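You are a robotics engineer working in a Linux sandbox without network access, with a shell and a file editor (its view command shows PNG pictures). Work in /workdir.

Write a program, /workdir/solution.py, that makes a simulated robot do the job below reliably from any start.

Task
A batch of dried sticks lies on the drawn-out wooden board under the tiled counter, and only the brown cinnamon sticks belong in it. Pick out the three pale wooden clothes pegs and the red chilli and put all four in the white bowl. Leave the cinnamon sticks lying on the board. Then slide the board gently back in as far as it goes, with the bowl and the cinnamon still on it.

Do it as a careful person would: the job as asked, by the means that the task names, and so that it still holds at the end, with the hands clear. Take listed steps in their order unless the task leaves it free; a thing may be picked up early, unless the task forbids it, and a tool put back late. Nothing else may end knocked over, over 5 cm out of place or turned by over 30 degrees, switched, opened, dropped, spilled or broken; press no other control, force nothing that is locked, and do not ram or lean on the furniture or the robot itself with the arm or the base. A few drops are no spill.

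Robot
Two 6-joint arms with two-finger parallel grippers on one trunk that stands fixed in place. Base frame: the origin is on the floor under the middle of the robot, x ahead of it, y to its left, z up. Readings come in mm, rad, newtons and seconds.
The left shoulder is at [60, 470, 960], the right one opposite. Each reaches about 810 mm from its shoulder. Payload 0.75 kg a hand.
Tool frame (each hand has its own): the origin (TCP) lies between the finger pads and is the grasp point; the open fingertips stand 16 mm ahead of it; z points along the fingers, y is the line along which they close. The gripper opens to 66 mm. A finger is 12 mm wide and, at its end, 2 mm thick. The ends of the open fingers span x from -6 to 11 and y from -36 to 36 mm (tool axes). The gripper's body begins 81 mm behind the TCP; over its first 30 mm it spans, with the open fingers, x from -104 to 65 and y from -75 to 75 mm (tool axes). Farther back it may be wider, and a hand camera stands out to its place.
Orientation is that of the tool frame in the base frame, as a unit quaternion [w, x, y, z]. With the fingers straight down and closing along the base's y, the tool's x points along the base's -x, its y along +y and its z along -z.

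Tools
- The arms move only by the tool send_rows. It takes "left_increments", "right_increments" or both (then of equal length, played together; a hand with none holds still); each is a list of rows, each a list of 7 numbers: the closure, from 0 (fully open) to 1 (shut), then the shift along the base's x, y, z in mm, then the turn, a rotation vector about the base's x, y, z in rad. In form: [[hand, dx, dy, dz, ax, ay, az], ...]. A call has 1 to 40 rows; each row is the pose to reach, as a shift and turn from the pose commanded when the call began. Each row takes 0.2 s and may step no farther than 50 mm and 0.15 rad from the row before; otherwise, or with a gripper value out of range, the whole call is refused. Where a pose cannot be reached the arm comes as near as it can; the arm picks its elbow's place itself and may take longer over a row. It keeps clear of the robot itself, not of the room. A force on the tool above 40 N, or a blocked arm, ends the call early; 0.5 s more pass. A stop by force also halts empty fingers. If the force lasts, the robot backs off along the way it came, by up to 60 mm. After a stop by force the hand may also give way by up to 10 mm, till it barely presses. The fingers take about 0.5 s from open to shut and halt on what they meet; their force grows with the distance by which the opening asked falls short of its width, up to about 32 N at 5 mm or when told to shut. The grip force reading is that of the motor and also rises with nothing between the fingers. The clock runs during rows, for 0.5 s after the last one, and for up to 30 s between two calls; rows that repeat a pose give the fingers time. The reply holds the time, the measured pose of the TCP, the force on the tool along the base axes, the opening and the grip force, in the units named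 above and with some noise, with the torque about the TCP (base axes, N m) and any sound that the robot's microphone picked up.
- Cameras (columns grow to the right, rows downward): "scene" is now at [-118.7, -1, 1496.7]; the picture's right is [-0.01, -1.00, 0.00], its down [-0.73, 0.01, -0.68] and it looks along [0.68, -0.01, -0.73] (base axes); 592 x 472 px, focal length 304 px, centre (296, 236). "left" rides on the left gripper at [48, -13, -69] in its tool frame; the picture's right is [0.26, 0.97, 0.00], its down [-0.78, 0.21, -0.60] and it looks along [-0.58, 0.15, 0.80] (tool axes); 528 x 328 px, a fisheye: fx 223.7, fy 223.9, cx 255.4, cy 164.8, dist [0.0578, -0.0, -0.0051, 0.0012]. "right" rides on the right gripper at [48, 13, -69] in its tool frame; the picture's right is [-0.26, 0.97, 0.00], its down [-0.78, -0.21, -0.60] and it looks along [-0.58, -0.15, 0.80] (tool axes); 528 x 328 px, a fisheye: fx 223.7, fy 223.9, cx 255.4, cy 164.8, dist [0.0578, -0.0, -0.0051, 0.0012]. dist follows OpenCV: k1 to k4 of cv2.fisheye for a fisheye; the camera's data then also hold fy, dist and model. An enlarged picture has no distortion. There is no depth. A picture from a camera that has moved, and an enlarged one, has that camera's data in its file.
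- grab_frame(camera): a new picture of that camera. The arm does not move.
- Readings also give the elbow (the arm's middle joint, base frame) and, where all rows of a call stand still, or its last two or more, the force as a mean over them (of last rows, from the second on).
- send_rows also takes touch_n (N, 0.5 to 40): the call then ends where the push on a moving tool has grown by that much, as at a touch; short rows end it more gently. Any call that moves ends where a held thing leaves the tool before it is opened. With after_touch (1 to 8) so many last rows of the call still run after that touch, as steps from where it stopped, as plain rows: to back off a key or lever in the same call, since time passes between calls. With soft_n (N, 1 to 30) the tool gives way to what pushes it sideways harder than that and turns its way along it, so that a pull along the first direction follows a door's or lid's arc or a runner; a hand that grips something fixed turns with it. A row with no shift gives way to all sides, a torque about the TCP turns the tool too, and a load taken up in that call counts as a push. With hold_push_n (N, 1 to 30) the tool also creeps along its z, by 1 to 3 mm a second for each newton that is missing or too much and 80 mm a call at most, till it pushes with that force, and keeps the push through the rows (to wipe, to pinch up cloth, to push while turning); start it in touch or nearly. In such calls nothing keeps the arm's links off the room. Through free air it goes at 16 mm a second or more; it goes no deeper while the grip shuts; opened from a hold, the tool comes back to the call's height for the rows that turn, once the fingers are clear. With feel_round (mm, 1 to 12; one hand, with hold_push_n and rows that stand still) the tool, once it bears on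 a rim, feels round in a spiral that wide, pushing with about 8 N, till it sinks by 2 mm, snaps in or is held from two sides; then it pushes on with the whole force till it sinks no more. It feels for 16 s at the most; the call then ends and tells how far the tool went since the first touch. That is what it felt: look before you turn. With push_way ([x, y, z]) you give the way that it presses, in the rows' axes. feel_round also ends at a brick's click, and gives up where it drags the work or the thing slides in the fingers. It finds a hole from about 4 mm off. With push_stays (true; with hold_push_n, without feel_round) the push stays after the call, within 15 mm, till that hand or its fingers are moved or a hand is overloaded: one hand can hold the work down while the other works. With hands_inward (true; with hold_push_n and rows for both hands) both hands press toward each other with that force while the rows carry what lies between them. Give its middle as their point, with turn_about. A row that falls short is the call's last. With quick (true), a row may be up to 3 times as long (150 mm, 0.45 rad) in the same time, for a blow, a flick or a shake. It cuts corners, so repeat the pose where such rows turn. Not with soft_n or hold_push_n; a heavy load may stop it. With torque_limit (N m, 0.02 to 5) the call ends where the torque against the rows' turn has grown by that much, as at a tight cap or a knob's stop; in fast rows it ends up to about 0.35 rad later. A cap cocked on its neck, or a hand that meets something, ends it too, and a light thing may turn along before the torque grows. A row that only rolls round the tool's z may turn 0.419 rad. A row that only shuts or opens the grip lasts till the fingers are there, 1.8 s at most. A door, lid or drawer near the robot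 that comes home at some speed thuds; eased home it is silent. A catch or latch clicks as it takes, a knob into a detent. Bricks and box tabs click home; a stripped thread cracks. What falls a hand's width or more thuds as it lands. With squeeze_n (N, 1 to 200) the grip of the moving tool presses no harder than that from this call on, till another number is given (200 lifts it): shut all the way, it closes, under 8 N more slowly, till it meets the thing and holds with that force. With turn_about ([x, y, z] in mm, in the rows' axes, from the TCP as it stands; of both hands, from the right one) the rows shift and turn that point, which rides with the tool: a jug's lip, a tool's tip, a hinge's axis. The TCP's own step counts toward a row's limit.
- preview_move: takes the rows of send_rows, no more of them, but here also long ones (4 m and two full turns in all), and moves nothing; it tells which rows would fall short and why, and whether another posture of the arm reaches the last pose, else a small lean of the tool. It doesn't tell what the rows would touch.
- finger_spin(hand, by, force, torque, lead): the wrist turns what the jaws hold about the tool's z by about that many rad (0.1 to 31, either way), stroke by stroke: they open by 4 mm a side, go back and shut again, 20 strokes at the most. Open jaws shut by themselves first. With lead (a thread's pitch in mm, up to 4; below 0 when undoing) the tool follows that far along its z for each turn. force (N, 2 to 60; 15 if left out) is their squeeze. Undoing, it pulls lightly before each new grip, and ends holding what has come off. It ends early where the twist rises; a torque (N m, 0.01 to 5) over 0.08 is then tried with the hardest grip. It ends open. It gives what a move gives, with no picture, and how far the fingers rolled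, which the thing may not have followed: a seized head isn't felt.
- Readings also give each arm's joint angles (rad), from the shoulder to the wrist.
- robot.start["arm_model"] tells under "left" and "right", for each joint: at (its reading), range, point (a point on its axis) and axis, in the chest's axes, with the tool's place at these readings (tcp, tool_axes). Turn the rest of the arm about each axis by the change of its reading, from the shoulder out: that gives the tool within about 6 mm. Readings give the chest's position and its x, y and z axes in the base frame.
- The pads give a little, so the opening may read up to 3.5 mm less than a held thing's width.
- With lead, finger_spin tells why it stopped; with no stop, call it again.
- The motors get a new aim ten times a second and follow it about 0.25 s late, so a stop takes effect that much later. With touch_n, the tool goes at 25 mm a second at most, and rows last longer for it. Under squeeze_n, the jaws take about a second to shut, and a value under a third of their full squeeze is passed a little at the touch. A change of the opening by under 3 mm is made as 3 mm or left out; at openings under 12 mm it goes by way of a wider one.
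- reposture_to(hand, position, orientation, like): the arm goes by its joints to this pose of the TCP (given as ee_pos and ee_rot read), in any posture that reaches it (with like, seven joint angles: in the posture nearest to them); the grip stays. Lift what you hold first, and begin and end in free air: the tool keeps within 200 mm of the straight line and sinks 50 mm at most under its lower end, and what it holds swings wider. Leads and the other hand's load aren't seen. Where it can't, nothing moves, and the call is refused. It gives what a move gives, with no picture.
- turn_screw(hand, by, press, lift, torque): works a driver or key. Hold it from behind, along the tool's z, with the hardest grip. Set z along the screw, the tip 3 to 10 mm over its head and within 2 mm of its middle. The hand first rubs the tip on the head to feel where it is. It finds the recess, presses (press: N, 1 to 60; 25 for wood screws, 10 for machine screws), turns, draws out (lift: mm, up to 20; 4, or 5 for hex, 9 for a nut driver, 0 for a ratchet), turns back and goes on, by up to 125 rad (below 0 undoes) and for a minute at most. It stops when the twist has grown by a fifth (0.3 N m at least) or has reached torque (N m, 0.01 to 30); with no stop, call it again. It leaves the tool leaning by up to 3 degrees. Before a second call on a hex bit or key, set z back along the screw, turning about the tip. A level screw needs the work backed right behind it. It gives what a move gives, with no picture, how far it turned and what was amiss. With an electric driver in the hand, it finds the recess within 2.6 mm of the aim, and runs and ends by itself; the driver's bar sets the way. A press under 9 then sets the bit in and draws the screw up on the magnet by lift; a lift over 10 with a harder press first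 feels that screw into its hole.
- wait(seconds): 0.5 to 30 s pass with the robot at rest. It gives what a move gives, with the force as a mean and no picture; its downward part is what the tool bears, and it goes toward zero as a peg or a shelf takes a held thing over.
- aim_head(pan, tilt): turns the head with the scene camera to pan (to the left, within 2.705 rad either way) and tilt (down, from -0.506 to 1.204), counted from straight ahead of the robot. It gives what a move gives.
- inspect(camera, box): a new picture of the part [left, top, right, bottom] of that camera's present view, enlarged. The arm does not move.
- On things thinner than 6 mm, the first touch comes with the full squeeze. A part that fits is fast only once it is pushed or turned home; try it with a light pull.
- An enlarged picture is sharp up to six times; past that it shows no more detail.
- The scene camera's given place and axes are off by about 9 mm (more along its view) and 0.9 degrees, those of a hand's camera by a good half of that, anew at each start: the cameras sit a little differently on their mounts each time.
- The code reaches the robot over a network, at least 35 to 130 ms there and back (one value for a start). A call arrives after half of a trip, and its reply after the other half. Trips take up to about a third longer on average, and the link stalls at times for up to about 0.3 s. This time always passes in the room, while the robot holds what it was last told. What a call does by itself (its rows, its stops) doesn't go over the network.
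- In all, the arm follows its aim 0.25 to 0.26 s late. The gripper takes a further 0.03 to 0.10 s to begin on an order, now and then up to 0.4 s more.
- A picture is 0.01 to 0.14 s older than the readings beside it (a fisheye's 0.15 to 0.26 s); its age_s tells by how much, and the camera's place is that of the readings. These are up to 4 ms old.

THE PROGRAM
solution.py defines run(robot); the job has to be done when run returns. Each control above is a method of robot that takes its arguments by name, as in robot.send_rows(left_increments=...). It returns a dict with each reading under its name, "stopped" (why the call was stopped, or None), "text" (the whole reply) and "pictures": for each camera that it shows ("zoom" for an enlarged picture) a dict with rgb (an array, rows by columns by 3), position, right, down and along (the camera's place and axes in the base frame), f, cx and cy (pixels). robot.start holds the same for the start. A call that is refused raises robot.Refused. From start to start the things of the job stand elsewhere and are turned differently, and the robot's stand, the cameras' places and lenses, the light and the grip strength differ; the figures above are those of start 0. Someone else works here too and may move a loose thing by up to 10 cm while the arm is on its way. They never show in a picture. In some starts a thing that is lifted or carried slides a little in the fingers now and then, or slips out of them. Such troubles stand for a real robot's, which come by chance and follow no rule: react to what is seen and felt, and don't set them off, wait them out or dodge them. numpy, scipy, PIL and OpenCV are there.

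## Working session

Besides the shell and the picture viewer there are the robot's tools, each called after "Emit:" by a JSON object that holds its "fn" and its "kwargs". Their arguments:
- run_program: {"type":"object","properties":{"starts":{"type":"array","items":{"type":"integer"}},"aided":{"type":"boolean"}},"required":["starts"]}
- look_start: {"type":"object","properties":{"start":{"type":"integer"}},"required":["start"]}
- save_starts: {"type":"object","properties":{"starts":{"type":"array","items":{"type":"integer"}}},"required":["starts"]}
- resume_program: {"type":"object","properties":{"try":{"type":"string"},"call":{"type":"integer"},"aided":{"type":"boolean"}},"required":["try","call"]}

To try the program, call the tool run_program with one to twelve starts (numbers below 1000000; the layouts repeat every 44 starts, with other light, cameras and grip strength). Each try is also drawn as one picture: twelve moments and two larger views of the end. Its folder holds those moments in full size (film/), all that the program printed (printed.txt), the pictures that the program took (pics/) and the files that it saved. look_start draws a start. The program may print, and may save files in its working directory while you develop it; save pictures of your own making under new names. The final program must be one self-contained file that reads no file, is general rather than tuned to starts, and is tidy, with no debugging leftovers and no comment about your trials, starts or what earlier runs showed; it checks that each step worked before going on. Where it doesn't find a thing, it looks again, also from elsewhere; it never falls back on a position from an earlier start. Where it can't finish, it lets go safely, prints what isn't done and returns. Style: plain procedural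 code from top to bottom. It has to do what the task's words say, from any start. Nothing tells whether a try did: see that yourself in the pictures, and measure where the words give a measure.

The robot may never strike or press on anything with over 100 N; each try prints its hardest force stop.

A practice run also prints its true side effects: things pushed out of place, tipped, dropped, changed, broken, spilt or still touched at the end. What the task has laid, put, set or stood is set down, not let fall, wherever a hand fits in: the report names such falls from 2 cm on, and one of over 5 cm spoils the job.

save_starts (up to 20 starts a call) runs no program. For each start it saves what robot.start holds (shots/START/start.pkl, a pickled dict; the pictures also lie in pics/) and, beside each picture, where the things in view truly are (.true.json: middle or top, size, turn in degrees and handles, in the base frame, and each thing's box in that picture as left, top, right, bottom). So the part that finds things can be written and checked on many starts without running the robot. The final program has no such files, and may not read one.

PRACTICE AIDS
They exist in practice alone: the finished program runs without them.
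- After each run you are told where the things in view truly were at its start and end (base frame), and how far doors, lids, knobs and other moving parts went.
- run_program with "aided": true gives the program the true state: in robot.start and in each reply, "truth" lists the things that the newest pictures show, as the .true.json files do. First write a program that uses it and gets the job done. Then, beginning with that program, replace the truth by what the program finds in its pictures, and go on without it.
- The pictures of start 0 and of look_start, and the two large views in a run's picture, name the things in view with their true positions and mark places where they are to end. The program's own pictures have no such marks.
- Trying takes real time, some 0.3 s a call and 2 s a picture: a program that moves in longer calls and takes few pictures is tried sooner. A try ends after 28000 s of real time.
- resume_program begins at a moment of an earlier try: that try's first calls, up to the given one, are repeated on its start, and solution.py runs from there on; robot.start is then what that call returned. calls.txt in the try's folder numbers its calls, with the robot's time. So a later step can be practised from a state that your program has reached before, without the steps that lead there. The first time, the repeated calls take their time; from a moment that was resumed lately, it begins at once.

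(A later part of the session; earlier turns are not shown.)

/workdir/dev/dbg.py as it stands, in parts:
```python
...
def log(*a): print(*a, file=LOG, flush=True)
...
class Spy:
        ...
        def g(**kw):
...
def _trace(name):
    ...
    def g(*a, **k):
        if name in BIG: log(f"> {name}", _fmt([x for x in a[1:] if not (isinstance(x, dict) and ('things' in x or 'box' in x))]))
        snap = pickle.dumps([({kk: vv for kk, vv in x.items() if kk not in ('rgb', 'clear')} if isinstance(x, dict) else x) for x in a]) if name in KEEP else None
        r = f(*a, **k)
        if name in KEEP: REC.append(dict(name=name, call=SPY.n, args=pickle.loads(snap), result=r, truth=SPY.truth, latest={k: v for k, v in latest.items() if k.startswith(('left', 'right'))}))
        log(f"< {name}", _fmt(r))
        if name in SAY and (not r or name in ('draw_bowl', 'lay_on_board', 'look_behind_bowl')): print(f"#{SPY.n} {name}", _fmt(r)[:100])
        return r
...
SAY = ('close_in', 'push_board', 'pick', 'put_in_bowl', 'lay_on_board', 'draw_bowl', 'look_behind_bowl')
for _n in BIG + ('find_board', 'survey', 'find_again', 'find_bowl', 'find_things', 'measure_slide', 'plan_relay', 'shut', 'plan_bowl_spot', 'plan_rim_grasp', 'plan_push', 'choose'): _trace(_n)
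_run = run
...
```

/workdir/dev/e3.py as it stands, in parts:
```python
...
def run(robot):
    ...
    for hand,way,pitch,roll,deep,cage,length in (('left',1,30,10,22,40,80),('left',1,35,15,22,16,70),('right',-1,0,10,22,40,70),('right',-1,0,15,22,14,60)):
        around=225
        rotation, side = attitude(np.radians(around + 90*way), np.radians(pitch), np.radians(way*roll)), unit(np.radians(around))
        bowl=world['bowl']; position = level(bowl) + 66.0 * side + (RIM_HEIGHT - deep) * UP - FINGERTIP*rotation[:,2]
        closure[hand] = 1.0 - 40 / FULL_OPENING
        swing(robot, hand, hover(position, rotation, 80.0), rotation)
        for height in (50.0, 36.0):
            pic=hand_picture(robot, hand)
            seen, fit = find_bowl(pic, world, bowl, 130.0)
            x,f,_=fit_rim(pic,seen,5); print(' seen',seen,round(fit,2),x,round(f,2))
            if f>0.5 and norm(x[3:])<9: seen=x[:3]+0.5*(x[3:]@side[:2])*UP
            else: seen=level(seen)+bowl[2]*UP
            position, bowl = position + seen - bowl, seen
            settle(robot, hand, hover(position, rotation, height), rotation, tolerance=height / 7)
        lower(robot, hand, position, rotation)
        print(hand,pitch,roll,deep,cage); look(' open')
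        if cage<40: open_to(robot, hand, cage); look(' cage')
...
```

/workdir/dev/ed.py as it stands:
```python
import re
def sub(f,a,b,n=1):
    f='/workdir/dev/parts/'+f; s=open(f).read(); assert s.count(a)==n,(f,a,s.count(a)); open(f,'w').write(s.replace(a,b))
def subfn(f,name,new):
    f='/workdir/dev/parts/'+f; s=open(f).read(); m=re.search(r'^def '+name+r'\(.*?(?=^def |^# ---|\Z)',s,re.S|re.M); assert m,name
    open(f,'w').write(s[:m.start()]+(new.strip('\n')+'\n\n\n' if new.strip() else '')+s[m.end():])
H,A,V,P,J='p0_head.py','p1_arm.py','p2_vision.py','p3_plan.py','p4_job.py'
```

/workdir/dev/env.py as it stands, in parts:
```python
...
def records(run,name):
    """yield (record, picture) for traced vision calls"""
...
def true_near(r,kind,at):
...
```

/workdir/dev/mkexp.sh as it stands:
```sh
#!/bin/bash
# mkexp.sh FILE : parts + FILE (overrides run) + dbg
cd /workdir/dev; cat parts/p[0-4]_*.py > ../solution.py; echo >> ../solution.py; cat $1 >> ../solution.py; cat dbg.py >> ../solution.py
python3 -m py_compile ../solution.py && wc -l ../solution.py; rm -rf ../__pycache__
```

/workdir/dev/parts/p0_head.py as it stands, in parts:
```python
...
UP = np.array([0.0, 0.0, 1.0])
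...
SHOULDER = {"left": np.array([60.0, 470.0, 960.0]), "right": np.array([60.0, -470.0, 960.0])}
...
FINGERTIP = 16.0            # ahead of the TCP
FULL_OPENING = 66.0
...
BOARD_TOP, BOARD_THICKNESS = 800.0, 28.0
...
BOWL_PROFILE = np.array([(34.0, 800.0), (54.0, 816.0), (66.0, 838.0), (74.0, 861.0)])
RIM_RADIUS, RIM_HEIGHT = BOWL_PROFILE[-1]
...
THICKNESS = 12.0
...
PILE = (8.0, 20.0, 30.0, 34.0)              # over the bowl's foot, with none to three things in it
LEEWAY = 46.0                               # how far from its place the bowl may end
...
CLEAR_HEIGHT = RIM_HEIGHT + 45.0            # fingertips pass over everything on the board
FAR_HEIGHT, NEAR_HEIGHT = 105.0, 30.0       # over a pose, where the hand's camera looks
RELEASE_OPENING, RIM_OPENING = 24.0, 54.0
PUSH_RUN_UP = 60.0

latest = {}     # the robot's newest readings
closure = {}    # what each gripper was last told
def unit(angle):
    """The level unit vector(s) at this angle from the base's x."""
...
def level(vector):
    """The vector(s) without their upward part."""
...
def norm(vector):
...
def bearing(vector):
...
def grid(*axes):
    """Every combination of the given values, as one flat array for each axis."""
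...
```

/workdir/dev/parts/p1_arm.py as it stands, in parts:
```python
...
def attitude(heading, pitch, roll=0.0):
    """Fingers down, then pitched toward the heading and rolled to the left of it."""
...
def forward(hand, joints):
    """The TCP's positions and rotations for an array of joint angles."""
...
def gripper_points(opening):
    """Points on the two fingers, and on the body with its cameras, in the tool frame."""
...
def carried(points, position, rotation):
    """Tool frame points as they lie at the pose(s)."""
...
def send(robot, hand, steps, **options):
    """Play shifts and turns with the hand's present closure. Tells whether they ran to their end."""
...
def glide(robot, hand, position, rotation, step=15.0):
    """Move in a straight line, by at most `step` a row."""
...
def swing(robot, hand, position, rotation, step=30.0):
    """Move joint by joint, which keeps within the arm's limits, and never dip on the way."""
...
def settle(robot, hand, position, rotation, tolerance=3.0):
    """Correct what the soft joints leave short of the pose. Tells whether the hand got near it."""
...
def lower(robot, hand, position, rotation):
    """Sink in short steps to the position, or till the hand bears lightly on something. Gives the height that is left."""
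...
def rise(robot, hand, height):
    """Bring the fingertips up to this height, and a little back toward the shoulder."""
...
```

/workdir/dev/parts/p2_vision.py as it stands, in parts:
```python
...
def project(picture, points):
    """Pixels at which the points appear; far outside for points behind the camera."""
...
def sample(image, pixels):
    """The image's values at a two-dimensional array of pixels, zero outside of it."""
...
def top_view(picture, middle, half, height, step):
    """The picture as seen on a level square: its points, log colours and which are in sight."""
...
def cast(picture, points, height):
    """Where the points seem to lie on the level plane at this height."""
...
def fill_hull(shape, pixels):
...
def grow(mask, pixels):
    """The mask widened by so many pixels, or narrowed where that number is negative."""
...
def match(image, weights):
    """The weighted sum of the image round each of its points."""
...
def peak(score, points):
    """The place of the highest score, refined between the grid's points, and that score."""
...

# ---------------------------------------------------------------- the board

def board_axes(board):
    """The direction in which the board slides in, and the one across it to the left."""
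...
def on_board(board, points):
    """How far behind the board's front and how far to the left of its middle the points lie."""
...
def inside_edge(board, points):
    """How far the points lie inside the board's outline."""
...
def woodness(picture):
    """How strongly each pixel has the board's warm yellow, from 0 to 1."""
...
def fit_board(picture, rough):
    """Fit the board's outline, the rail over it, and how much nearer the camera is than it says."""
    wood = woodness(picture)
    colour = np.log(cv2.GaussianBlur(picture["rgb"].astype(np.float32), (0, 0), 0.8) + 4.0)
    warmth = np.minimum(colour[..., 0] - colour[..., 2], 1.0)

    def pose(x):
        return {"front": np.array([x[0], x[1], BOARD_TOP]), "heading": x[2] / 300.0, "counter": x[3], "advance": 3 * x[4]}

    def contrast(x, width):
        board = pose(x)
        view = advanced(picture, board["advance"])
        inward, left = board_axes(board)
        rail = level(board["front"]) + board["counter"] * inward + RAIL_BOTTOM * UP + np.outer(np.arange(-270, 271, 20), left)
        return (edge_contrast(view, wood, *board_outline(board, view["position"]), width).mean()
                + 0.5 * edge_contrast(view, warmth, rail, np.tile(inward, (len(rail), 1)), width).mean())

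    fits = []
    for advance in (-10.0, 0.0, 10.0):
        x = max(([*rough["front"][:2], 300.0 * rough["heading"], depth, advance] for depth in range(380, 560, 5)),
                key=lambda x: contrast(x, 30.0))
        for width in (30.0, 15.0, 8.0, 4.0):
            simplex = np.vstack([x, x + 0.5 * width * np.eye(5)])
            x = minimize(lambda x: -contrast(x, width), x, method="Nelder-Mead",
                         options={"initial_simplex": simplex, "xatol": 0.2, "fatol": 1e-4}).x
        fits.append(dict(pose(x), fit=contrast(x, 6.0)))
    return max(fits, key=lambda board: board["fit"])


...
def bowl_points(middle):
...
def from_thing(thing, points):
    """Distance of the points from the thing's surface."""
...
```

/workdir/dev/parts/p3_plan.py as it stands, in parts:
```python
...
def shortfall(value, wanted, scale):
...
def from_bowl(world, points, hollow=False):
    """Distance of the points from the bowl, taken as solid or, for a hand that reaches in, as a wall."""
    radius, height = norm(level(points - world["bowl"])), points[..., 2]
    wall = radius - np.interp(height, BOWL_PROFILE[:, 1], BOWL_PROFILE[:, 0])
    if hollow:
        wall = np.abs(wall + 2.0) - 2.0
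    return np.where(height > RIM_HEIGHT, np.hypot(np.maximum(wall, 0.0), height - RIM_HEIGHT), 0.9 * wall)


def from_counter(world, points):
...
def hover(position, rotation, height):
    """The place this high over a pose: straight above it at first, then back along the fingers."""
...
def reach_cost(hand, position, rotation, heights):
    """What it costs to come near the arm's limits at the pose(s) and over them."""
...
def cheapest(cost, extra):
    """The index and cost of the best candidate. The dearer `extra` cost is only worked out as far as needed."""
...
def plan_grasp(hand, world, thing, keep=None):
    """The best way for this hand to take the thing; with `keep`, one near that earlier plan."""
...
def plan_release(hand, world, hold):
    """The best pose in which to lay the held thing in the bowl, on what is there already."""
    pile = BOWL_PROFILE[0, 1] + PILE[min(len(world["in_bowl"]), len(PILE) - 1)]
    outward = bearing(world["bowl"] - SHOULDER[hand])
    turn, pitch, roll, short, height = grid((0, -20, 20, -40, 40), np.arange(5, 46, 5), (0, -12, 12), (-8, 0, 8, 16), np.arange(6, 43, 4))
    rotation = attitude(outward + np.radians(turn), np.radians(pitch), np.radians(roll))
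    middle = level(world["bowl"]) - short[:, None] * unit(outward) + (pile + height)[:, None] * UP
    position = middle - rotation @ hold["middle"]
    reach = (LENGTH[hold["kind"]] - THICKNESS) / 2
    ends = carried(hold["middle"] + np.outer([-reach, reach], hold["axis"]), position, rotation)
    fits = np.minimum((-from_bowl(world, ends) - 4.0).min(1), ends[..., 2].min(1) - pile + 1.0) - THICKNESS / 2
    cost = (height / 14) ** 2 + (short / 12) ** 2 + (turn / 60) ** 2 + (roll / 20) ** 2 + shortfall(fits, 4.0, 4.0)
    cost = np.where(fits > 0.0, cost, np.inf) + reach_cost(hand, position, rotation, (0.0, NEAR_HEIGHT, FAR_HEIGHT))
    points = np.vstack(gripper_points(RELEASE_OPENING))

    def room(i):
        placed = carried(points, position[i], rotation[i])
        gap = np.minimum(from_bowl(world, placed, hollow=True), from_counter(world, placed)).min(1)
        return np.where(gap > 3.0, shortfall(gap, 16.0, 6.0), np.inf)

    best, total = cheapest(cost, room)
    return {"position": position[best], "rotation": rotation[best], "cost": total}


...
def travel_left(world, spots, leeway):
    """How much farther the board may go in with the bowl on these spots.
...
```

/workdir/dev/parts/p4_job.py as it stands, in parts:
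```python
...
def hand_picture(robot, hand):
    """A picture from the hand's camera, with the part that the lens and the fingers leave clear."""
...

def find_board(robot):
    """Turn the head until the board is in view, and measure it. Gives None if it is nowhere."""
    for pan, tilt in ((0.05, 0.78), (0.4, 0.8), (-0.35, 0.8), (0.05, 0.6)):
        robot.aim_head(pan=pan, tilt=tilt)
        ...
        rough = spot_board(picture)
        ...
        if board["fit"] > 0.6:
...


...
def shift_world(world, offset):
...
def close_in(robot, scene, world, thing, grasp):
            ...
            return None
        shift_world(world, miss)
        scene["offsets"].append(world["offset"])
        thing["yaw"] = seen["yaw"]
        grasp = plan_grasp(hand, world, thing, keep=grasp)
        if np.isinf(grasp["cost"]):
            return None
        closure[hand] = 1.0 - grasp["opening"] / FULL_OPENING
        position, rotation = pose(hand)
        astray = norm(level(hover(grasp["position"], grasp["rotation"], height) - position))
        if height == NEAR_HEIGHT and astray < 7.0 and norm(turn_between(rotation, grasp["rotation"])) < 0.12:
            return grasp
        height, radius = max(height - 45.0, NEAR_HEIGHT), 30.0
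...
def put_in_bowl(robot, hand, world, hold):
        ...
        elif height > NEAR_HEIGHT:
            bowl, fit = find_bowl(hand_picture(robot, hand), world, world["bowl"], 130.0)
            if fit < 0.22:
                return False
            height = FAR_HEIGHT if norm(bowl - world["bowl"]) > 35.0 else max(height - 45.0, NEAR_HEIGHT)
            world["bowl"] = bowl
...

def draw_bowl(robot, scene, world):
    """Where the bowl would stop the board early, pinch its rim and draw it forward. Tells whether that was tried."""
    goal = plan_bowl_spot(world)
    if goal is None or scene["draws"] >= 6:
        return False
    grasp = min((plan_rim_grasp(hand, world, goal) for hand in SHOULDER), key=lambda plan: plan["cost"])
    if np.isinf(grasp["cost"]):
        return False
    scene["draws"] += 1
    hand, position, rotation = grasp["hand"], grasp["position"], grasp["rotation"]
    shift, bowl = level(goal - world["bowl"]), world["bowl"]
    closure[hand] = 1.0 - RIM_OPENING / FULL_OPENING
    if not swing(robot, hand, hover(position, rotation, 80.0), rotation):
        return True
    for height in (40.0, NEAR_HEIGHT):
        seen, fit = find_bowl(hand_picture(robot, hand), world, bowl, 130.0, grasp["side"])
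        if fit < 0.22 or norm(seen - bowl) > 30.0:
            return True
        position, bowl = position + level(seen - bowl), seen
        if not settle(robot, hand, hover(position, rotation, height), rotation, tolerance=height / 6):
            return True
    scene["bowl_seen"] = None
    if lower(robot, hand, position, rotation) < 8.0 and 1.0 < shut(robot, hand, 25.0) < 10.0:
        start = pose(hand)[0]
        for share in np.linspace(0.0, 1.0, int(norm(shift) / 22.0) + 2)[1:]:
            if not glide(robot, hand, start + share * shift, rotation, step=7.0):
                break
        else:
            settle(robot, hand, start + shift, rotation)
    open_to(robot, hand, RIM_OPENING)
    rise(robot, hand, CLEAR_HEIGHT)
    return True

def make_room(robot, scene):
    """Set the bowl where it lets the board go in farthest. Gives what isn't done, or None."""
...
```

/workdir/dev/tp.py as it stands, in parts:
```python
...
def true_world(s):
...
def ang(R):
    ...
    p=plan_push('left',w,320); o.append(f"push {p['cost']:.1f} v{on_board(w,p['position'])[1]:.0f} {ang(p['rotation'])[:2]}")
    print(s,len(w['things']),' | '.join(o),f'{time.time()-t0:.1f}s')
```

```bash
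cd /workdir/dev; cat > rim.py <<'EOF'
def rim_points(x, wider=0.0):
    around = unit(np.linspace(0, 2 * np.pi, 120, endpoint=False))
    return x[:3] + (RIM_RADIUS + wider) * around + np.outer(around[:, :2] @ x[3:], UP)


def fit_rim(picture, guess):
    colour = np.log(cv2.GaussianBlur(picture["rgb"].astype(np.float32), (0, 0), 0.8) + 4.0)
    hue, light = colour[..., 2] - colour[..., 0], colour[..., 2]
    inside = project(picture, np.array([rim_points(np.r_[guess, 0, 0], wider) for wider in (-12.0, -24.0)]))
    seen = sample(picture["clear"], inside) > 0.99
    white = (np.clip((hue - np.percentile(sample(hue, inside)[seen], 70) + 0.45) / 0.25, 0, 1)
             * np.clip((light - np.percentile(sample(light, inside)[seen], 70) + 0.7) / 0.35, 0, 1))

    def contrast(x, width):
        pixels = project(picture, np.array([rim_points(x, share * width) for share in (-1.0, -0.4, 0.4, 1.0)]))
        values, clear = sample(white, pixels), sample(picture["clear"], pixels).min(0) > 0.99
        return (values[:2].mean(0) - values[2:].mean(0))[clear].sum() / (clear.sum() + 20.0) - (norm(x[2:] - [RIM_HEIGHT, 0, 0]) / 70.0) ** 2 * 0 - ((x[2]-RIM_HEIGHT)/70)**2 - (norm(x[3:])/30)**2

    fits = []
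    for drop in (-10.0, 0.0, 10.0):
        x = np.r_[cast(picture, guess, RIM_HEIGHT + drop), 0.0, 0.0]
        for width in (10.0, 5.0, 2.5):
            x = minimize(lambda x: -contrast(x, width), x, method="Nelder-Mead",
                         options={"initial_simplex": np.vstack([x, x + 0.6 * width * np.eye(5)]), "xatol": 0.2, "fatol": 1e-4}).x
        fits.append((contrast(x, 3.0), x))
    f, x = max(fits, key=lambda fit: fit[0])
    return x, f, white
EOF
cat > tb4.py <<'EOF'
from env import *
exec(open('rim.py').read())
ims=[]
for run in sys.argv[1:]:
  for r,p in records(run,'find_bowl'):
    if r['hand']=='zoom': continue
    t0=time.time(); g,f2=r['result']; x,f,white=fit_rim(p,g); t=true_near(r,'bowl',g); tcp,R=pose(r['hand'])
    n=np.r_[-x[3:]/74,1]; c=tcp+Rotation.from_rotvec(np.cross(n,UP)).apply(x[:3]-tcp)
    T=np.array(t['centre'][:2]) if t else np.zeros(2)
    print(len(ims),run[-6:],r['call'],r['hand'][0],f"p{np.degrees(np.arccos(-R[2,2])):.0f} h{tcp[2]-861:.0f}",'2D',g[:2]-T,f"{f2:.2f}",'3D',x[:2]-T,x[2:]-[861,0,0],f"{f:.2f}",'corr',c-[*T,861],f"{time.time()-t0:.1f}s")
    im=p['rgb'].copy(); cv2.polylines(im,[(project(p,rim_points(x))*16).astype(np.int32)],True,(0,255,0),1,shift=4)
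    cv2.putText(im,f"{len(ims)} {f:.2f}",(5,25),0,.9,(255,255,0),2); ims.append(cv2.resize(im,None,fx=.6,fy=.6,interpolation=cv2.INTER_AREA))
while len(ims)%6: ims.append(ims[0]*0)
cv2.imwrite('m0.png',np.vstack([np.hstack(ims[i:i+6]) for i in range(0,len(ims),6)])[...,::-1])
EOF
python3 tb4.py ../runs/015_start9 ../runs/015_start1 ../runs/015_start41 ../runs/014_start15
```

```text
0 start9 29 l p39 h95 2D [-46.1  33.4] 0.29 3D [-6.3 19.4] [-22.   -5.4   1.1] 0.61 corr [  2.1  17.6 -17.2] 0.7s
1 start9 31 l p26 h77 2D [-17.6  17.5] 0.29 3D [-9.8 14.1] [-18.3  -2.1  -0.6] 0.64 corr [ -7.2  14.9 -16.5] 0.6s
2 start9 33 l p35 h39 2D [-7.  21.4] 0.24 3D [-2.6 15.6] [-19.2  -4.6   0.3] 0.64 corr [  0.9  15.4 -16.4] 0.4s
3 start9 63 l p36 h106 2D [-41.1  30.6] 0.28 3D [-8.  18.2] [-20.   -5.5   0.8] 0.57 corr [  1.2  16.8 -15.2] 0.4s
4 start9 65 l p26 h41 2D [-12.9  15.2] 0.23 3D [-5.3 14.8] [-12.8   0.5  -1.1] 0.62 corr [ -5.7  15.6 -13.5] 0.4s
5 start9 94 l p36 h111 2D [-43.9  30.3] 0.29 3D [-9.3 17.9] [-21.2  -5.9   0.8] 0.57 corr [  1.1  16.5 -15.7] 0.6s
6 start9 96 l p25 h52 2D [-14.9  15.8] 0.24 3D [-7.1 14.7] [-14.1   0.3  -1.2] 0.61 corr [ -7.4  15.7 -14.8] 0.3s
7 start9 110 l p25 h73 2D [-11.1  32.7] 0.59 3D [-2.7 22.6] [-18.8  -4.6   1.9] 0.62 corr [  2.7  20.4 -11. ] 0.4s
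8 start9 112 l p26 h37 2D [-7.4 32.5] 0.48 3D [ 0.8 22.3] [-18.   -4.9   1.6] 0.62 corr [  4.2  21.1 -11. ] 0.4s
9 start9 164 r p42 h134 2D [2.1 2. ] 0.70 3D [5.2 1.2] [-1.5 -1.2  2.6] 0.75 corr [ 7.4 -3.6 -1.4] 0.3s
10 start9 167 r p39 h61 2D [ 4.9 -0.9] 0.41 3D [ 7.1 -0.4] [-3.   1.4  2.9] 0.63 corr [ 5.9 -3.  -5.5] 0.3s
11 start9 182 l p21 h72 2D [ 6.8 19.6] 0.61 3D [ 6.5 16.3] [-8.6 -5.   0.6] 0.71 corr [11.9 15.7 -4.6] 0.3s
12 start9 184 l p22 h38 2D [ 9.9 19. ] 0.61 3D [10.  16.8] [-7.6 -4.5  0.5] 0.64 corr [12.7 16.5 -4.8] 0.4s
13 start1 24 r p35 h88 2D [-2.4 -3.9] 0.43 3D [-2.4 -3.4] [-4.8  0.1 -2.7] 0.75 corr [-2.5 -0.  -3.6] 0.3s
14 start1 27 r p30 h35 2D [ 0.9 -0.8] 0.36 3D [-0.2 -1.4] [-3.4  0.2 -2. ] 0.67 corr [-0.3 -0.4 -3. ] 0.6s
15 start1 61 r p35 h100 2D [-11.  -13.7] 0.32 3D [-3.2 -4.2] [-5.1 -0.3 -2.9] 0.59 corr [-2.8 -0.1 -3.4] 0.3s
16 start1 64 r p35 h43 2D [-0.8 -0.6] 0.33 3D [-1.1 -1.6] [-4.4  0.2 -2. ] 0.68 corr [-1.2 -0.4 -3.7] 0.3s
17 start1 76 r p21 h74 2D [-4.5 -5.7] 0.62 3D [-2. -6.] [-6.3  0.2 -2.8] 0.70 corr [-2.3 -3.  -3.8] 0.3s
18 start1 78 r p22 h39 2D [-2.8 -3. ] 0.63 3D [-0.8 -4.5] [-6.1  0.1 -2.9] 0.72 corr [-0.9 -2.8 -4.1] 0.7s
19 start1 141 r p30 h112 2D [ -9.7 -11.2] 0.43 3D [-3.  -5.9] [-3.4 -0.6 -3. ] 0.61 corr [-2.1 -1.3 -1.9] 0.4s
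20 start1 144 r p30 h52 2D [-2.5 -2.8] 0.35 3D [-1.6 -2.2] [-4.6  1.4 -1.6] 0.67 corr [-2.7 -0.9 -4.5] 0.4s
21 start1 218 r p26 h105 2D [-4.9 -6. ] 0.40 3D [-3.5 -4.9] [-2.8 -0.7 -3.7] 0.68 corr [-2.5  0.5 -1.1] 0.3s
22 start1 221 r p25 h49 2D [ 0.3 -2.6] 0.37 3D [-0.8 -2.5] [-2.9  0.9 -2.3] 0.71 corr [-1.5 -0.9 -2.5] 0.3s
23 tart41 23 l p29 h80 2D [ 5.2 -3.1] 0.49 3D [ 5.8 -3.8] [-0.7  3.3 -1.1] 0.73 corr [ 2.1 -2.6 -3.7] 0.5s
24 tart41 26 l p35 h46 2D [ 3.3 -8.9] 0.38 3D [ 1.9 -7.6] [-1.1  0.3  0.4] 0.68 corr [ 1.7 -7.8 -1. ] 0.3s
25 tart41 57 r p22 h108 2D [ 6.5 -8.6] 0.37 3D [ 6.4 -8.6] [-5.6 -1.7 -1.1] 0.73 corr [ 9.1 -7.  -4.5] 0.3s
26 tart41 59 r p20 h40 2D [11.1 -7. ] 0.32 3D [ 9.2 -8.2] [-5.6 -0.7  0.4] 0.69 corr [ 9.6 -8.4 -5.6] 0.3s
27 tart41 87 r p26 h108 2D [ -2.2 -15.4] 0.36 3D [ 6.4 -9.1] [-5.9 -2.1 -1.6] 0.60 corr [ 9.6 -6.7 -4.5] 0.3s
28 tart41 90 r p26 h59 2D [ 8.1 -9.3] 0.33 3D [ 8.9 -8.5] [-6.9 -1.2 -0.4] 0.74 corr [ 9.9 -8.2 -6.2] 0.3s
29 tart41 119 l p32 h119 2D [ 5.8 -4.5] 0.66 3D [ 5.3 -4.4] [0.2 0.4 0.7] 0.72 corr [ 4.7 -5.6  0.4] 0.2s
30 tart41 121 l p30 h58 2D [ 4.9 -6.8] 0.40 3D [ 3.8 -5.7] [-1.2  0.6  0.7] 0.74 corr [ 3.3 -6.2 -1.1] 0.2s
31 tart41 133 r p20 h74 2D [-0.4 -9.2] 0.70 3D [-0.1 -3. ] [-10.4  -2.   -1.3] 0.78 corr [ 2.1 -1.6 -7. ] 0.3s
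32 tart41 135 r p22 h41 2D [ 1.8 -8.8] 0.65 3D [ 1.5 -2.9] [-9.8 -2.2 -1.1] 0.78 corr [ 3.  -2.2 -6.9] 0.4s
33 tart15 22 l p25 h95 2D [-0.5 -3. ] 0.51 3D [-0.7 -0.9] [ 3.1 -1.4 -3.4] 0.73 corr [1.  3.3 2.6] 0.3s
34 tart15 24 l p25 h25 2D [1.  0.4] 0.31 3D [0.9 2.9] [ 0.3 -1.1 -2.4] 0.66 corr [1.3 3.7 0.3] 0.5s
35 tart15 67 l p27 h111 2D [ 1.4 -6.2] 0.53 3D [-1.1 -1.3] [ 2.8 -0.5 -4.2] 0.66 corr [-0.3  4.8  1.6] 0.3s
36 tart15 69 l p25 h39 2D [-0.1  0.2] 0.34 3D [0.4 2.2] [ 1.3 -1.4 -2.4] 0.68 corr [1.1 3.5 1.3] 0.3s
37 tart15 100 l p23 h108 2D [-1. -4.] 0.51 3D [-1.7 -1.6] [ 2.5 -1.3 -3.1] 0.74 corr [0.2 2.8 2.1] 0.3s
38 tart15 103 l p25 h44 2D [-0.1 -0.4] 0.35 3D [0.1 1.8] [ 1.  -1.3 -2.5] 0.69 corr [0.9 3.3 1.1] 0.2s
39 tart15 133 r p41 h110 2D [-1.5 -7.1] 0.48 3D [-0.8 -4.3] [-1.3  1.2 -2.3] 0.65 corr [-2.6 -0.9 -0.6] 0.3s
40 tart15 136 r p35 h52 2D [ 4.2 -2.3] 0.41 3D [ 1.4 -2.1] [-1.7  1.6 -2.6] 0.72 corr [ 0.3 -0.2 -1.3] 0.3s
41 tart15 150 r p20 h73 2D [  3.4 -10.9] 0.42 3D [ 3.1 -8.2] [-2.2  2.6 -1.6] 0.69 corr [ 0.5 -6.6 -3.2] 0.3s
42 tart15 152 r p22 h37 2D [ 0.3 -7.8] 0.31 3D [ 1.6 -7. ] [-3.5  2.1 -1.2] 0.70 corr [ 0.5 -6.3 -3.9] 0.3s
43 tart15 172 r p21 h72 2D [16.9  0.1] 0.43 3D [4.6 0.2] [ 4.8  3.6 -2.8] 0.71 corr [1.2 2.8 1. ] 0.3s
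44 tart15 174 r p22 h38 2D [13.7  1.7] 0.41 3D [3.8 1.4] [ 4.5  2.8 -2.1] 0.76 corr [2.5 2.4 2.5] 0.3s
```

View /workdir/dev/m0.png

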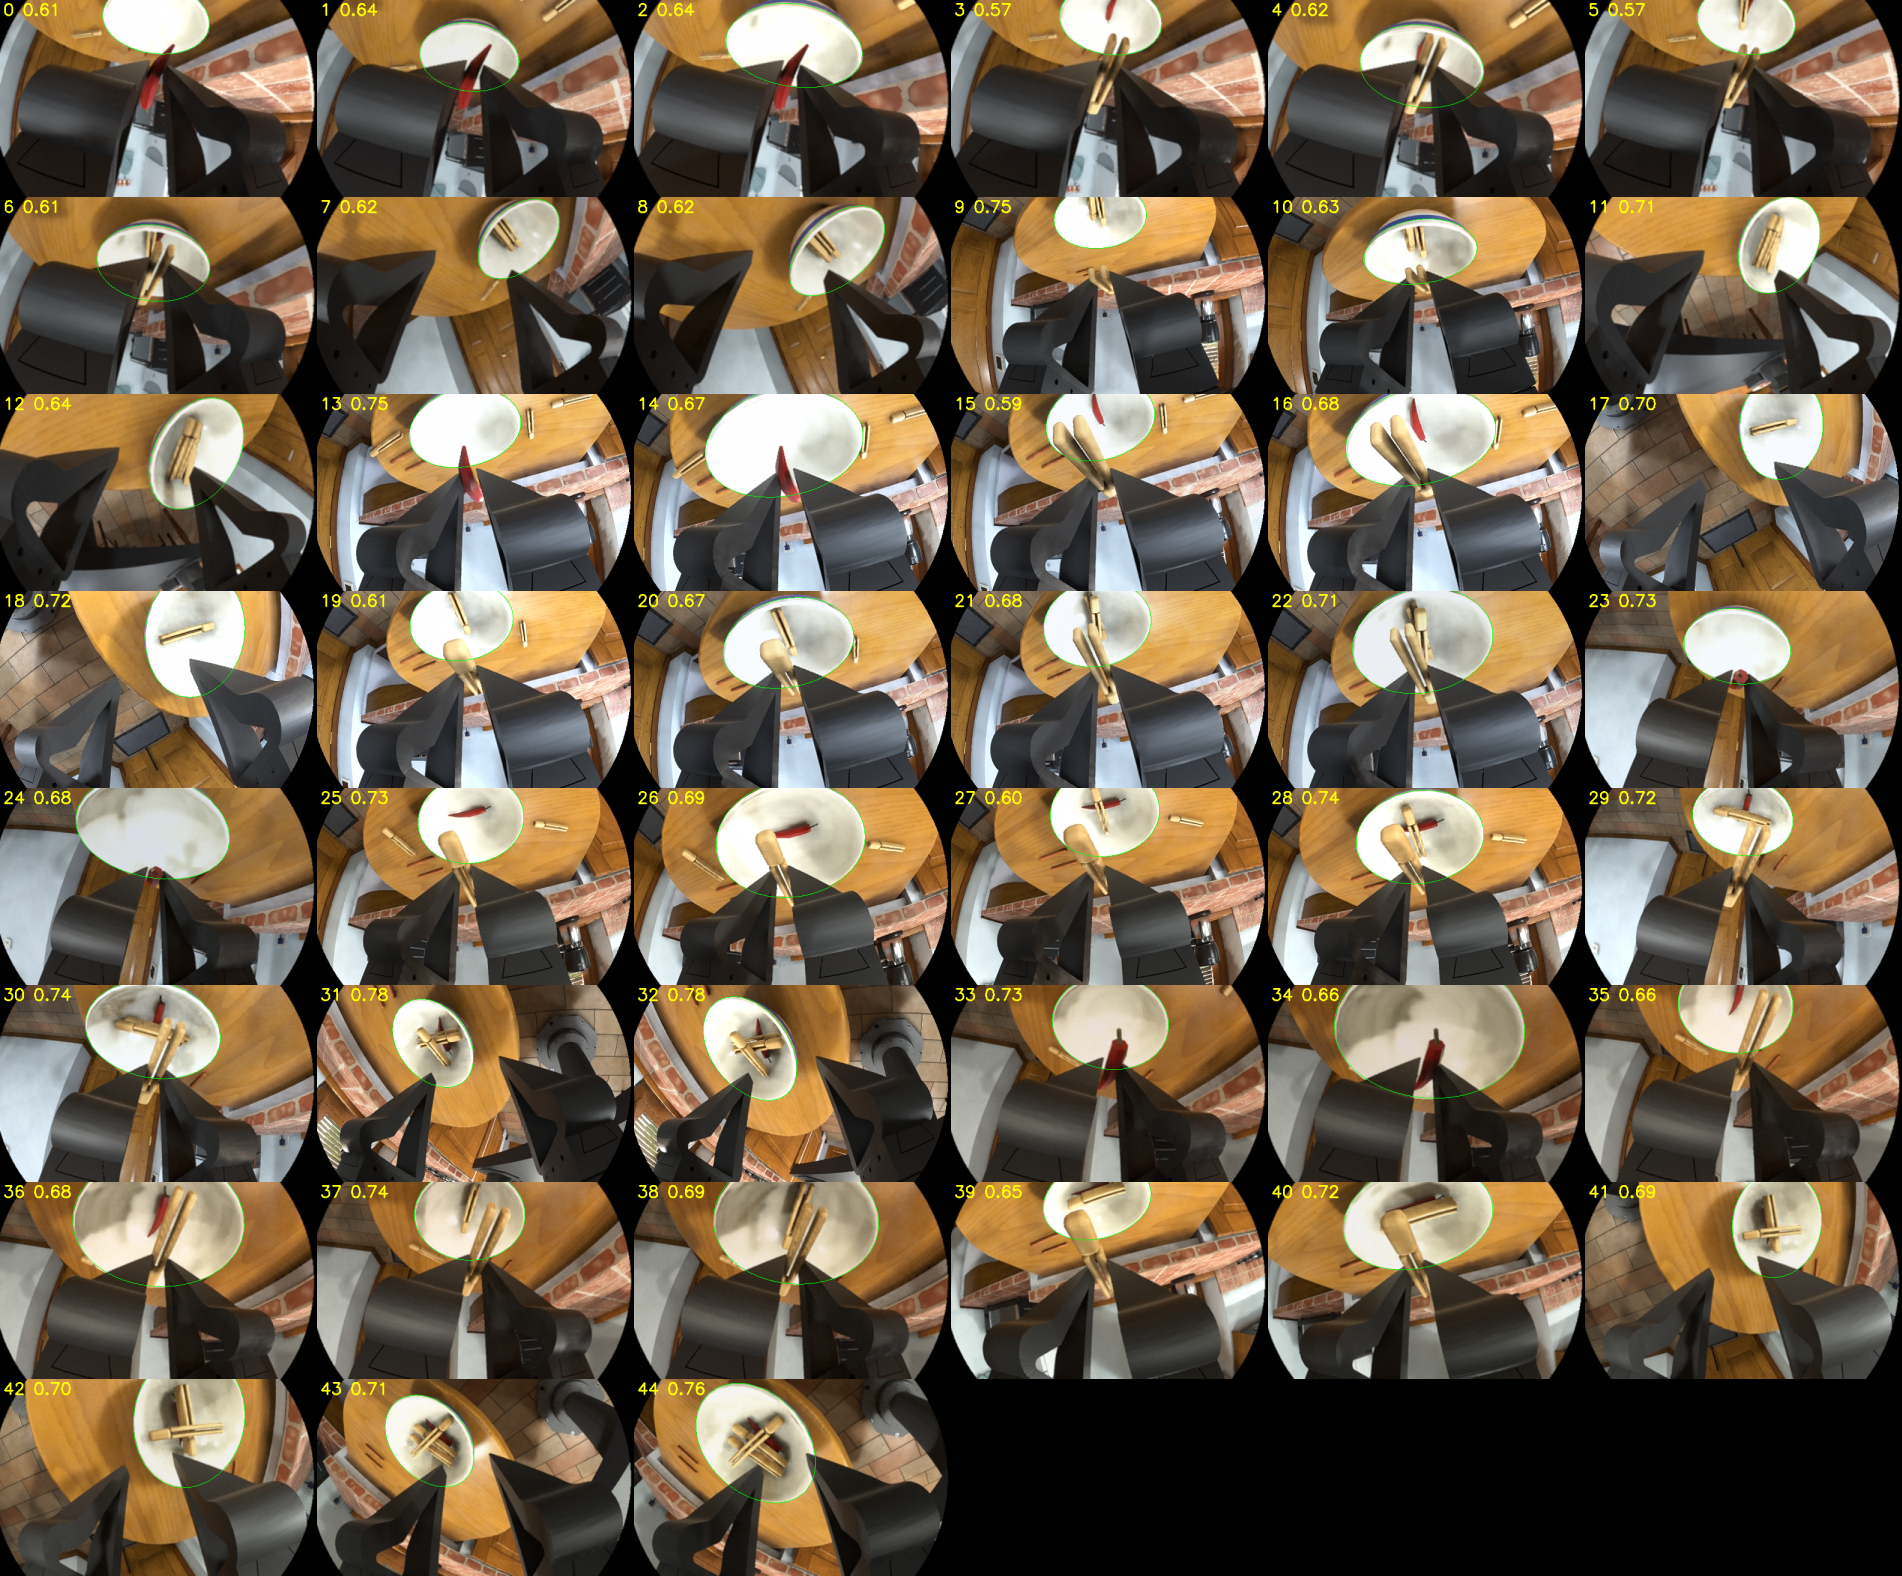

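```bash
cd /workdir/dev; cp -r parts parts_v2; python3 - <<'EOF'
from ed import *
sub(H,'RELEASE_OPENING, RIM_OPENING = 24.0, 54.0\n','RELEASE_OPENING, HOOK_OPENING = 24.0, 48.0\nHOOK_RADIUS, HOOK_DEPTH = 63.0, 22.0        # where a fingertip meets the inside of the bowl, below its rim\n')
subfn(V,'find_bowl','''
def find_bowl(picture, board, guess, radius):
    """Match the bowl's white silhouette within this radius of the guess. Gives the middle of its rim and the fit."""
    step, guess = 2.0, level(guess) + RIM_HEIGHT * UP
    for half in (radius, 20.0):
        points, colour, seen = top_view(picture, guess, half + 150.0, RIM_HEIGHT, step)
        if seen.sum() < 500:
            return guess, 0.0
        blue = colour[..., 2] - colour[..., 0]
        wood, china = np.percentile(blue[seen], [20, 97])
        white = np.clip((blue - wood) / max(china - wood, 0.5) * 4.0 - 2.2, -1.0, 1.0) * seen
        outline = (cast(picture, bowl_points(guess), RIM_HEIGHT) - guess)[..., :2] / step + 75
        body, mouth = fill_hull((151, 151), outline), fill_hull((151, 151), outline[-1])
        inner, outer = mouth & ~grow(mouth, -4), grow(mouth, 4) & ~body
        shape = 0.4 * inner / inner.sum() - 0.4 * outer / outer.sum() + 0.2 * mouth / mouth.sum()
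        possible = (inside_edge(board, points) > -10.0) & (on_board(board, points)[0] < board["counter"] - 40.0)
        guess, fit = peak(np.where(possible & (norm(level(points - guess)) < half), match(white, shape), -1.0), points)
    return guess, fit


def fit_rim(picture, guess):
    """Fit the bowl's rim with its height and tilt left free. Gives its middle, its upward normal and the fit."""
    around = unit(np.linspace(0, 2 * np.pi, 120, endpoint=False))

    def rings(x, widenings):
        flat = (RIM_RADIUS + np.array(widenings))[:, None, None] * around
        return project(picture, x[:3] + flat + np.outer(around[:, :2] @ x[3:], UP))

    inside = rings(np.r_[guess, 0.0, 0.0], (-12.0, -24.0))
    seen = sample(picture["clear"], inside) > 0.99
    if seen.sum() < 40:
        return guess, UP, 0.0
    colour, white = log_colour(picture), 1.0
    for value, spread in ((colour[..., 2] - colour[..., 0], 0.23), (colour[..., 2], 0.35)):
        white = white * np.clip(2.0 + (value - np.percentile(sample(value, inside)[seen], 70)) / spread, 0.0, 1.0)

    def contrast(x, width):
        pixels = rings(x, width * np.array([-1.0, -0.4, 0.4, 1.0]))
        values, clear = sample(white, pixels), sample(picture["clear"], pixels).min(0) > 0.99
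        unlikely = ((x[2] - RIM_HEIGHT) / 70.0) ** 2 + (norm(x[3:]) / 30.0) ** 2
        return (values[:2].mean(0) - values[2:].mean(0))[clear].sum() / (clear.sum() + 20.0) - unlikely

    fits = [climb(contrast, np.r_[cast(picture, guess, RIM_HEIGHT + error), 0.0, 0.0], (10.0, 5.0, 2.5)) for error in (-10.0, 0.0, 10.0)]
    x = max(fits, key=lambda x: contrast(x, 3.0))
    return x[:3], np.r_[-x[3:] / RIM_RADIUS, 1.0], contrast(x, 3.0)
''')
sub(V,'''# ---------------------------------------------------------------- the board
''','''def log_colour(picture):
    return np.log(cv2.GaussianBlur(picture["rgb"].astype(np.float32), (0, 0), 0.8) + 4.0)


def climb(contrast, x, widths):
    """Improve the numbers x for the highest contrast(x, width), with ever narrower edges."""
    for width in widths:
        simplex = np.vstack([x, x + 0.55 * width * np.eye(len(x))])
        x = minimize(lambda x: -contrast(x, width), x, method="Nelder-Mead",
                     options={"initial_simplex": simplex, "xatol": 0.2, "fatol": 1e-4}).x
    return x


# ---------------------------------------------------------------- the board
''')
sub(V,'''    wood = woodness(picture)
    colour = np.log(cv2.GaussianBlur(picture["rgb"].astype(np.float32), (0, 0), 0.8) + 4.0)
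''','''    wood, colour = woodness(picture), log_colour(picture)
''')
sub(V,'''        for width in (30.0, 15.0, 8.0, 4.0):
            simplex = np.vstack([x, x + 0.5 * width * np.eye(5)])
            x = minimize(lambda x: -contrast(x, width), x, method="Nelder-Mead",
                         options={"initial_simplex": simplex, "xatol": 0.2, "fatol": 1e-4}).x
''','''        x = climb(contrast, np.array(x), (30.0, 15.0, 8.0, 4.0))
''')
sub(P,'radius, height = norm(level(points - world["bowl"])), points[..., 2]','radius, height = norm(level(points - world["bowl"])), points[..., 2] - world["bowl"][2] + RIM_HEIGHT')
sub(P,'pile = BOWL_PROFILE[0, 1] + PILE[','pile = world["bowl"][2] - RIM_HEIGHT + BOARD_TOP + PILE[')
subfn(P,'plan_bowl_spot','''
def plan_draw(world):
    """How far to draw the bowl toward the front so that the board goes in farthest. None where it may stay."""
    inward, left = board_axes(world)
    length, astray = np.arange(-80.0, 360.0, 2.0), world["bowl_place"][1] - on_board(world, world["bowl"])[1]
    shift = np.outer(astray * (1.0 - np.exp(-np.abs(length) / RIM_RADIUS)), left) - np.outer(length, inward)
    spots = world["bowl"] + shift
    worth = travel_left(world, spots, LEEWAY - 6.0) - 0.02 * np.abs(length)
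    worth[inside_edge(world, spots) < BOWL_PROFILE[0, 0] + 12.0] = -np.inf
    way = level(world["bowl"]) + np.linspace(0.0, 1.0, 20)[:, None, None] * shift + (BOARD_TOP + THICKNESS / 2) * UP
    for thing in world["things"]:
        gap = from_thing(thing, way) - BOWL_PROFILE[1, 0]
        worth[gap.min(0) < np.minimum(gap[0] - 0.5, 6.0)] = -np.inf
    secure = inside_edge(world, world["bowl"]) > BOWL_PROFILE[0, 0]
    staying = travel_left(world, world["bowl"], LEEWAY) if secure else -np.inf
    return length[worth.argmax()] if worth.max() > staying + 7.0 else None
''')
subfn(P,'plan_rim_grasp','''
def plan_hook(hand, world, length):
    """How this hand can hook one fingertip inside the bowl and draw it this far toward the front.

    The bowl swings into line behind the fingertip and turns as it does. So the fingertip runs along
    the line through the bowl's own place, which also undoes what an earlier draw has turned.
    """
    inward, left = board_axes(world)
    aside = np.clip(world["bowl_place"][1] - on_board(world, world["bowl"])[1], -30.0, 30.0)
    pull, ahead = -np.sign(length) * inward, np.sqrt(HOOK_RADIUS ** 2 - aside ** 2)
    way, turn, pitch, roll = grid((-1, 1), (0, 15, 30, 45), np.arange(0, 43, 7), np.arange(-14, 29, 7))
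    rotation = attitude(bearing(pull) + np.radians(way * (90 - turn)), np.radians(pitch), np.radians(way * roll))
    tip = way[:, None] * HOOK_OPENING / 2 * rotation[..., 1] + FINGERTIP * rotation[..., 2]
    touch = world["bowl"] + aside * left + ahead * pull - HOOK_DEPTH * UP - tip
    start, shift = touch - 15.0 * pull, (15.0 + abs(length) + 0.6 * (HOOK_RADIUS - ahead)) * pull
    cost = ((pitch / 35) ** 2 + (turn / 60) ** 2 + ((roll - 7) / 20) ** 2
            + reach_cost(hand, start, rotation, (0.0, 36.0, 90.0)) + reach_cost(hand, start + shift, rotation, (0.0, 60.0)))
    fingers, body = gripper_points(HOOK_OPENING)
    flank = fingers[(fingers[:, 1] > 0) & (fingers[:, 2] < FINGERTIP - 10.0)]

    def room(i):
        placed = np.hstack([carried(np.vstack([fingers, body]), hover(start[i], rotation[i], height), rotation[i]) for height in (0.0, 18.0, 36.0)])
        gap = np.minimum(from_bowl(world, placed, hollow=True), from_counter(world, placed) - 10.0).min(1)
        placed = carried(flank * np.where([False, True, False], way[i, None, None], 1.0), touch[i], rotation[i])
        clear = np.where(placed[..., 2] < world["bowl"][2], -from_bowl(world, placed) - 4.0, np.inf).min(1)
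        return np.where(gap > 3.0, shortfall(gap, 12.0, 5.0) + shortfall(clear, 3.0, 3.0), np.inf)

    best, total = cheapest(cost, room)
    return {"hand": hand, "position": start[best], "rotation": rotation[best], "shift": shift, "cost": total}
''')
sub(J,'''def find_board(robot):''','''def sight_bowl(robot, hand, world):
    """The middle of the bowl's rim as this hand finds it from where it is, or None."""
    picture = hand_picture(robot, hand)
    middle, normal, fit = fit_rim(picture, find_bowl(picture, world, world["bowl"], 130.0)[0])
    position = pose(hand)[0]
    return position + Rotation.from_rotvec(np.cross(normal, UP)).apply(middle - position) if fit > 0.38 else None


def find_board(robot):''')
sub(J,'''            bowl, fit = find_bowl(hand_picture(robot, hand), world, world["bowl"], 130.0)
            if fit < 0.22:
                return False
''','''            bowl = sight_bowl(robot, hand, world)
            if bowl is None:
                return False
''')
subfn(J,'draw_bowl','''
def draw_bowl(robot, scene, world):
    """Where the bowl would stop the board early, hook a finger in it and draw it forward. Tells whether that was tried."""
    length = plan_draw(world)
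    if length is None or scene["draws"] >= 8:
        return False
    # A long way is gone in two draws, so that the second can straighten the bowl.
    hook = min((plan_hook(hand, world, length - 90.0 * (length > 130.0)) for hand in SHOULDER), key=lambda plan: plan["cost"])
    if np.isinf(hook["cost"]):
        return False
    scene["draws"] += 1
    hand, position, rotation, shift = (hook[key] for key in ("hand", "position", "rotation", "shift"))
    closure[hand] = 1.0 - HOOK_OPENING / FULL_OPENING
    if not swing(robot, hand, hover(position, rotation, 90.0), rotation):
        return True
    for height in (55.0, 36.0):
        bowl = sight_bowl(robot, hand, world)
        if bowl is None or norm(level(bowl - world["bowl"])) > 35.0:
            return True
        position, world["bowl"] = position + bowl - world["bowl"], bowl
        if not settle(robot, hand, hover(position, rotation, height), rotation, tolerance=height / 7):
            return True
    scene["bowl_seen"] = None
    if lower(robot, hand, position, rotation) < 8.0:
        send(robot, hand, [[0.0, 0.0, 12.0, 0.0, 0.0, 0.0]])    # takes up the play of the joints
        for share in np.linspace(0.0, 1.0, int(norm(shift) / 20.0) + 2)[1:]:
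            if not glide(robot, hand, position + share * shift, rotation, step=7.0):
                break
        glide(robot, hand, pose(hand)[0] + 6.0 * UP - 12.0 * shift / norm(shift), rotation, step=7.0)
    rise(robot, hand, CLEAR_HEIGHT)
    return True
''')
sub(J,'''        shift_world(world, miss)
        scene["offsets"].append(world["offset"])
        thing["yaw"] = seen["yaw"]
        grasp = plan_grasp(hand, world, thing, keep=grasp)
        if np.isinf(grasp["cost"]):
            return None
''','''        shift_world(world, miss)
        thing["yaw"] = seen["yaw"]
        earlier, grasp = grasp, plan_grasp(hand, world, thing, keep=grasp)
        if np.isinf(grasp["cost"]):
            # Distances are what a low camera tells least well, and along the thing they matter little.
            shift_world(world, -(miss @ unit(thing["yaw"])) * unit(thing["yaw"]))
            grasp = plan_grasp(hand, world, thing, keep=earlier)
        if np.isinf(grasp["cost"]):
            return None
        scene["offsets"].append(world["offset"])
''')
EOF
sed -i "s/'plan_bowl_spot', 'plan_rim_grasp'/'plan_draw', 'plan_hook', 'sight_bowl', 'fit_rim'/" dbg.py
cat > t_rim.py <<'EOF'
exec(open('/workdir/dev/tp.py').read().split("if __name__")[0])
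for s in map(int,sys.argv[1:] or range(44)):
    w=true_world(s); inward,left=board_axes(w); w['bowl_place']=np.array(on_board(w,w['bowl'])); w['slid']=0.
    w['things']=[t for t in w['things'] if t['kind']=='cinnamon']; o=[]; t0=time.time()
    for _ in range(3):
        L=plan_draw(w)
        if L is None: break
        L=L-90*(L>130); hs=[plan_hook(h,w,L) for h in SHOULDER]; b=min(hs,key=lambda p:p['cost'])
        o.append(f"L{L:.0f} {hs[0]['cost']:.1f}/{hs[1]['cost']:.1f} {ang(b['rotation'])}"); w['bowl']=w['bowl']-L*inward
    print(s,w['bowl_place'].round(),' | '.join(o),'travel',round(float(travel_left(w,w['bowl'],LEEWAY))-3),f"{time.time()-t0:.1f}s")
EOF
python3 t_rim.py
```

```text
0 [291.   3.] L154 0.8/inf (-60, 28, 0) | L90 0.8/4.4 (-60, 21, 0) travel 287 0.0s
1 [115. -56.] L38 7.0/1.8 (-45, 0, 14) travel 304 0.0s
2 [282.   4.] L146 0.6/inf (-60, 21, 0) | L90 0.8/0.6 (135, 0, -7) travel 279 0.0s
3 [139.  -3.] L40 1.5/0.9 (135, 0, -7) travel 282 0.0s
4 [238.   4.] L102 1.3/12.6 (-75, 35, 7) | L90 1.8/0.6 (-45, 0, 7) travel 235 0.0s
5 [194. -38.] L38 3.5/4.6 (-75, 42, 14) travel 225 0.0s
6 [199. -58.] L38 1.7/4.7 (-75, 35, 7) travel 220 0.0s
7 [231.  -2.] L94 1.4/10.9 (-75, 35, 7) | L90 1.8/0.8 (135, 0, -7) travel 227 0.0s
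8 [115.  -1.] L38 1.6/0.5 (-45, 0, 7) travel 304 0.0s
9 [320.   3.] L182 1.8/inf (-75, 42, 7) | L90 1.8/0.8 (135, 0, -7) travel 315 0.0s
10 [224. -53.] L82 1.4/10.1 (-75, 35, 7) | L90 1.8/1.4 (135, 0, -7) travel 215 0.0s
11 [134.   8.] L38 1.3/0.5 (135, 0, -7) travel 285 0.0s
12 [320.   3.] L182 1.8/inf (-75, 42, 7) | L90 1.8/0.8 (135, 0, -7) travel 315 0.0s
13 [120.  12.] L38 1.3/0.5 (-45, 0, 7) travel 299 0.0s
14 [211.  50.] L38 0.5/7.2 (-60, 14, 0) travel 208 0.0s
15 [185.  -3.] L38 0.7/3.7 (-60, 21, 0) travel 234 0.0s
16 [115.   4.] L38 1.3/1.7 (-75, 35, 7) travel 304 0.0s
17 [197.  19.] L38 0.9/4.6 (-60, 28, 7) travel 222 0.0s
18 [211.   3.] L38 1.3/6.3 (-75, 35, 7) travel 208 0.0s
19 [255.   3.] L118 0.6/inf (-60, 21, 0) | L90 0.8/0.7 (-45, 0, 7) travel 251 0.0s
20 [100.   3.] L38 1.5/0.3 (-45, 0, 0) travel 319 0.0s
21 [281.   4.] L144 1.8/inf (-75, 42, 7) | L90 1.3/4.6 (-75, 35, 7) travel 277 0.0s
22 [272.   4.] L136 1.4/inf (-75, 35, 7) | L90 1.8/0.6 (-45, 0, 7) travel 269 0.0s
23 [97.  4.] L38 1.3/1.7 (-75, 35, 7) travel 322 0.0s
24 [76.  3.] L28 1.8/0.2 (135, 0, 0) travel 331 0.0s
25 [105.   4.] L38 1.3/1.7 (-75, 35, 7) travel 314 0.0s
26 [110. -54.] L38 6.8/1.7 (-45, 0, 14) travel 309 0.0s
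27 [177.   6.] L38 1.3/2.2 (-75, 35, 7) travel 242 0.0s
28 [221.  -8.] L84 0.8/10.0 (-60, 28, 0) | L90 0.9/0.6 (135, 0, -7) travel 217 0.0s
29 [185. -25.] L38 2.0/4.5 (-75, 42, 7) travel 234 0.0s
30 [152.   8.] L38 1.3/4.8 (-75, 35, 7) travel 267 0.0s
31 [193.   4.] L38 1.3/inf (-75, 35, 7) travel 226 0.0s
32 [215.  -3.] L38 1.3/7.7 (-75, 35, 7) travel 204 0.0s
33 [135.  77.] L40 0.6/4.0 (-60, 21, 0) travel 286 0.0s
34 [143.  51.] L38 0.6/4.6 (-60, 21, 0) travel 276 0.0s
35 [272.   4.] L136 1.4/inf (-75, 35, 7) | L90 1.8/0.6 (-45, 0, 7) travel 269 0.0s
36 [248.   4.] L112 1.8/inf (-75, 42, 7) | L90 1.3/4.5 (-75, 35, 7) travel 245 0.0s
37 [177.  18.] L38 1.1/2.2 (-60, 28, 7) travel 242 0.0s
38 [216.   3.] L80 1.3/8.1 (-75, 35, 7) | L90 1.8/0.7 (135, 0, -7) travel 213 0.0s
39 [328.   3.] L192 1.8/inf (-75, 42, 7) | L90 1.8/0.6 (-45, 0, 7) travel 325 0.0s
40 [256.   4.] L118 1.8/inf (-75, 42, 7) | L90 1.3/4.6 (-75, 35, 7) travel 251 0.0s
41 [119.   7.] L38 1.3/0.5 (-45, 0, 7) travel 300 0.0s
42 [215.  34.] L38 0.8/7.3 (-60, 28, 0) travel 204 0.0s
43 [95. 65.] L38 0.6/0.2 (135, 0, 0) travel 324 0.0s
```

```bash
cd /workdir/dev; cat > e4.py <<'EOF'

_glide = glide
def glide(robot, hand, position, rotation, step=15.0):
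    r = _glide(robot, hand, position, rotation, step)
    if step == 7.0:
        hand_picture(robot, hand)
        b=[t for t in latest['truth'] if 'bowl' in t['name']][0]; p,R=pose(hand)
        print(hand[0], p.round(), 'z', round(position[2]), np.round(b['centre']), b.get('yaw'), 'T', b.get('tilt'))
    return r

def run(robot):
    latest.update(robot.start); closure.update(left=0.0, right=0.0)
    scene = find_board(robot)
    scene.update(offsets=[], tried=[], in_bowl=[], draws=0, bowl_place=np.zeros(2), bowl_seen=np.zeros(2))
    print(make_room(robot, scene))
EOF
./mkexp.sh e4.py
```

```text
1239 ../solution.py
```

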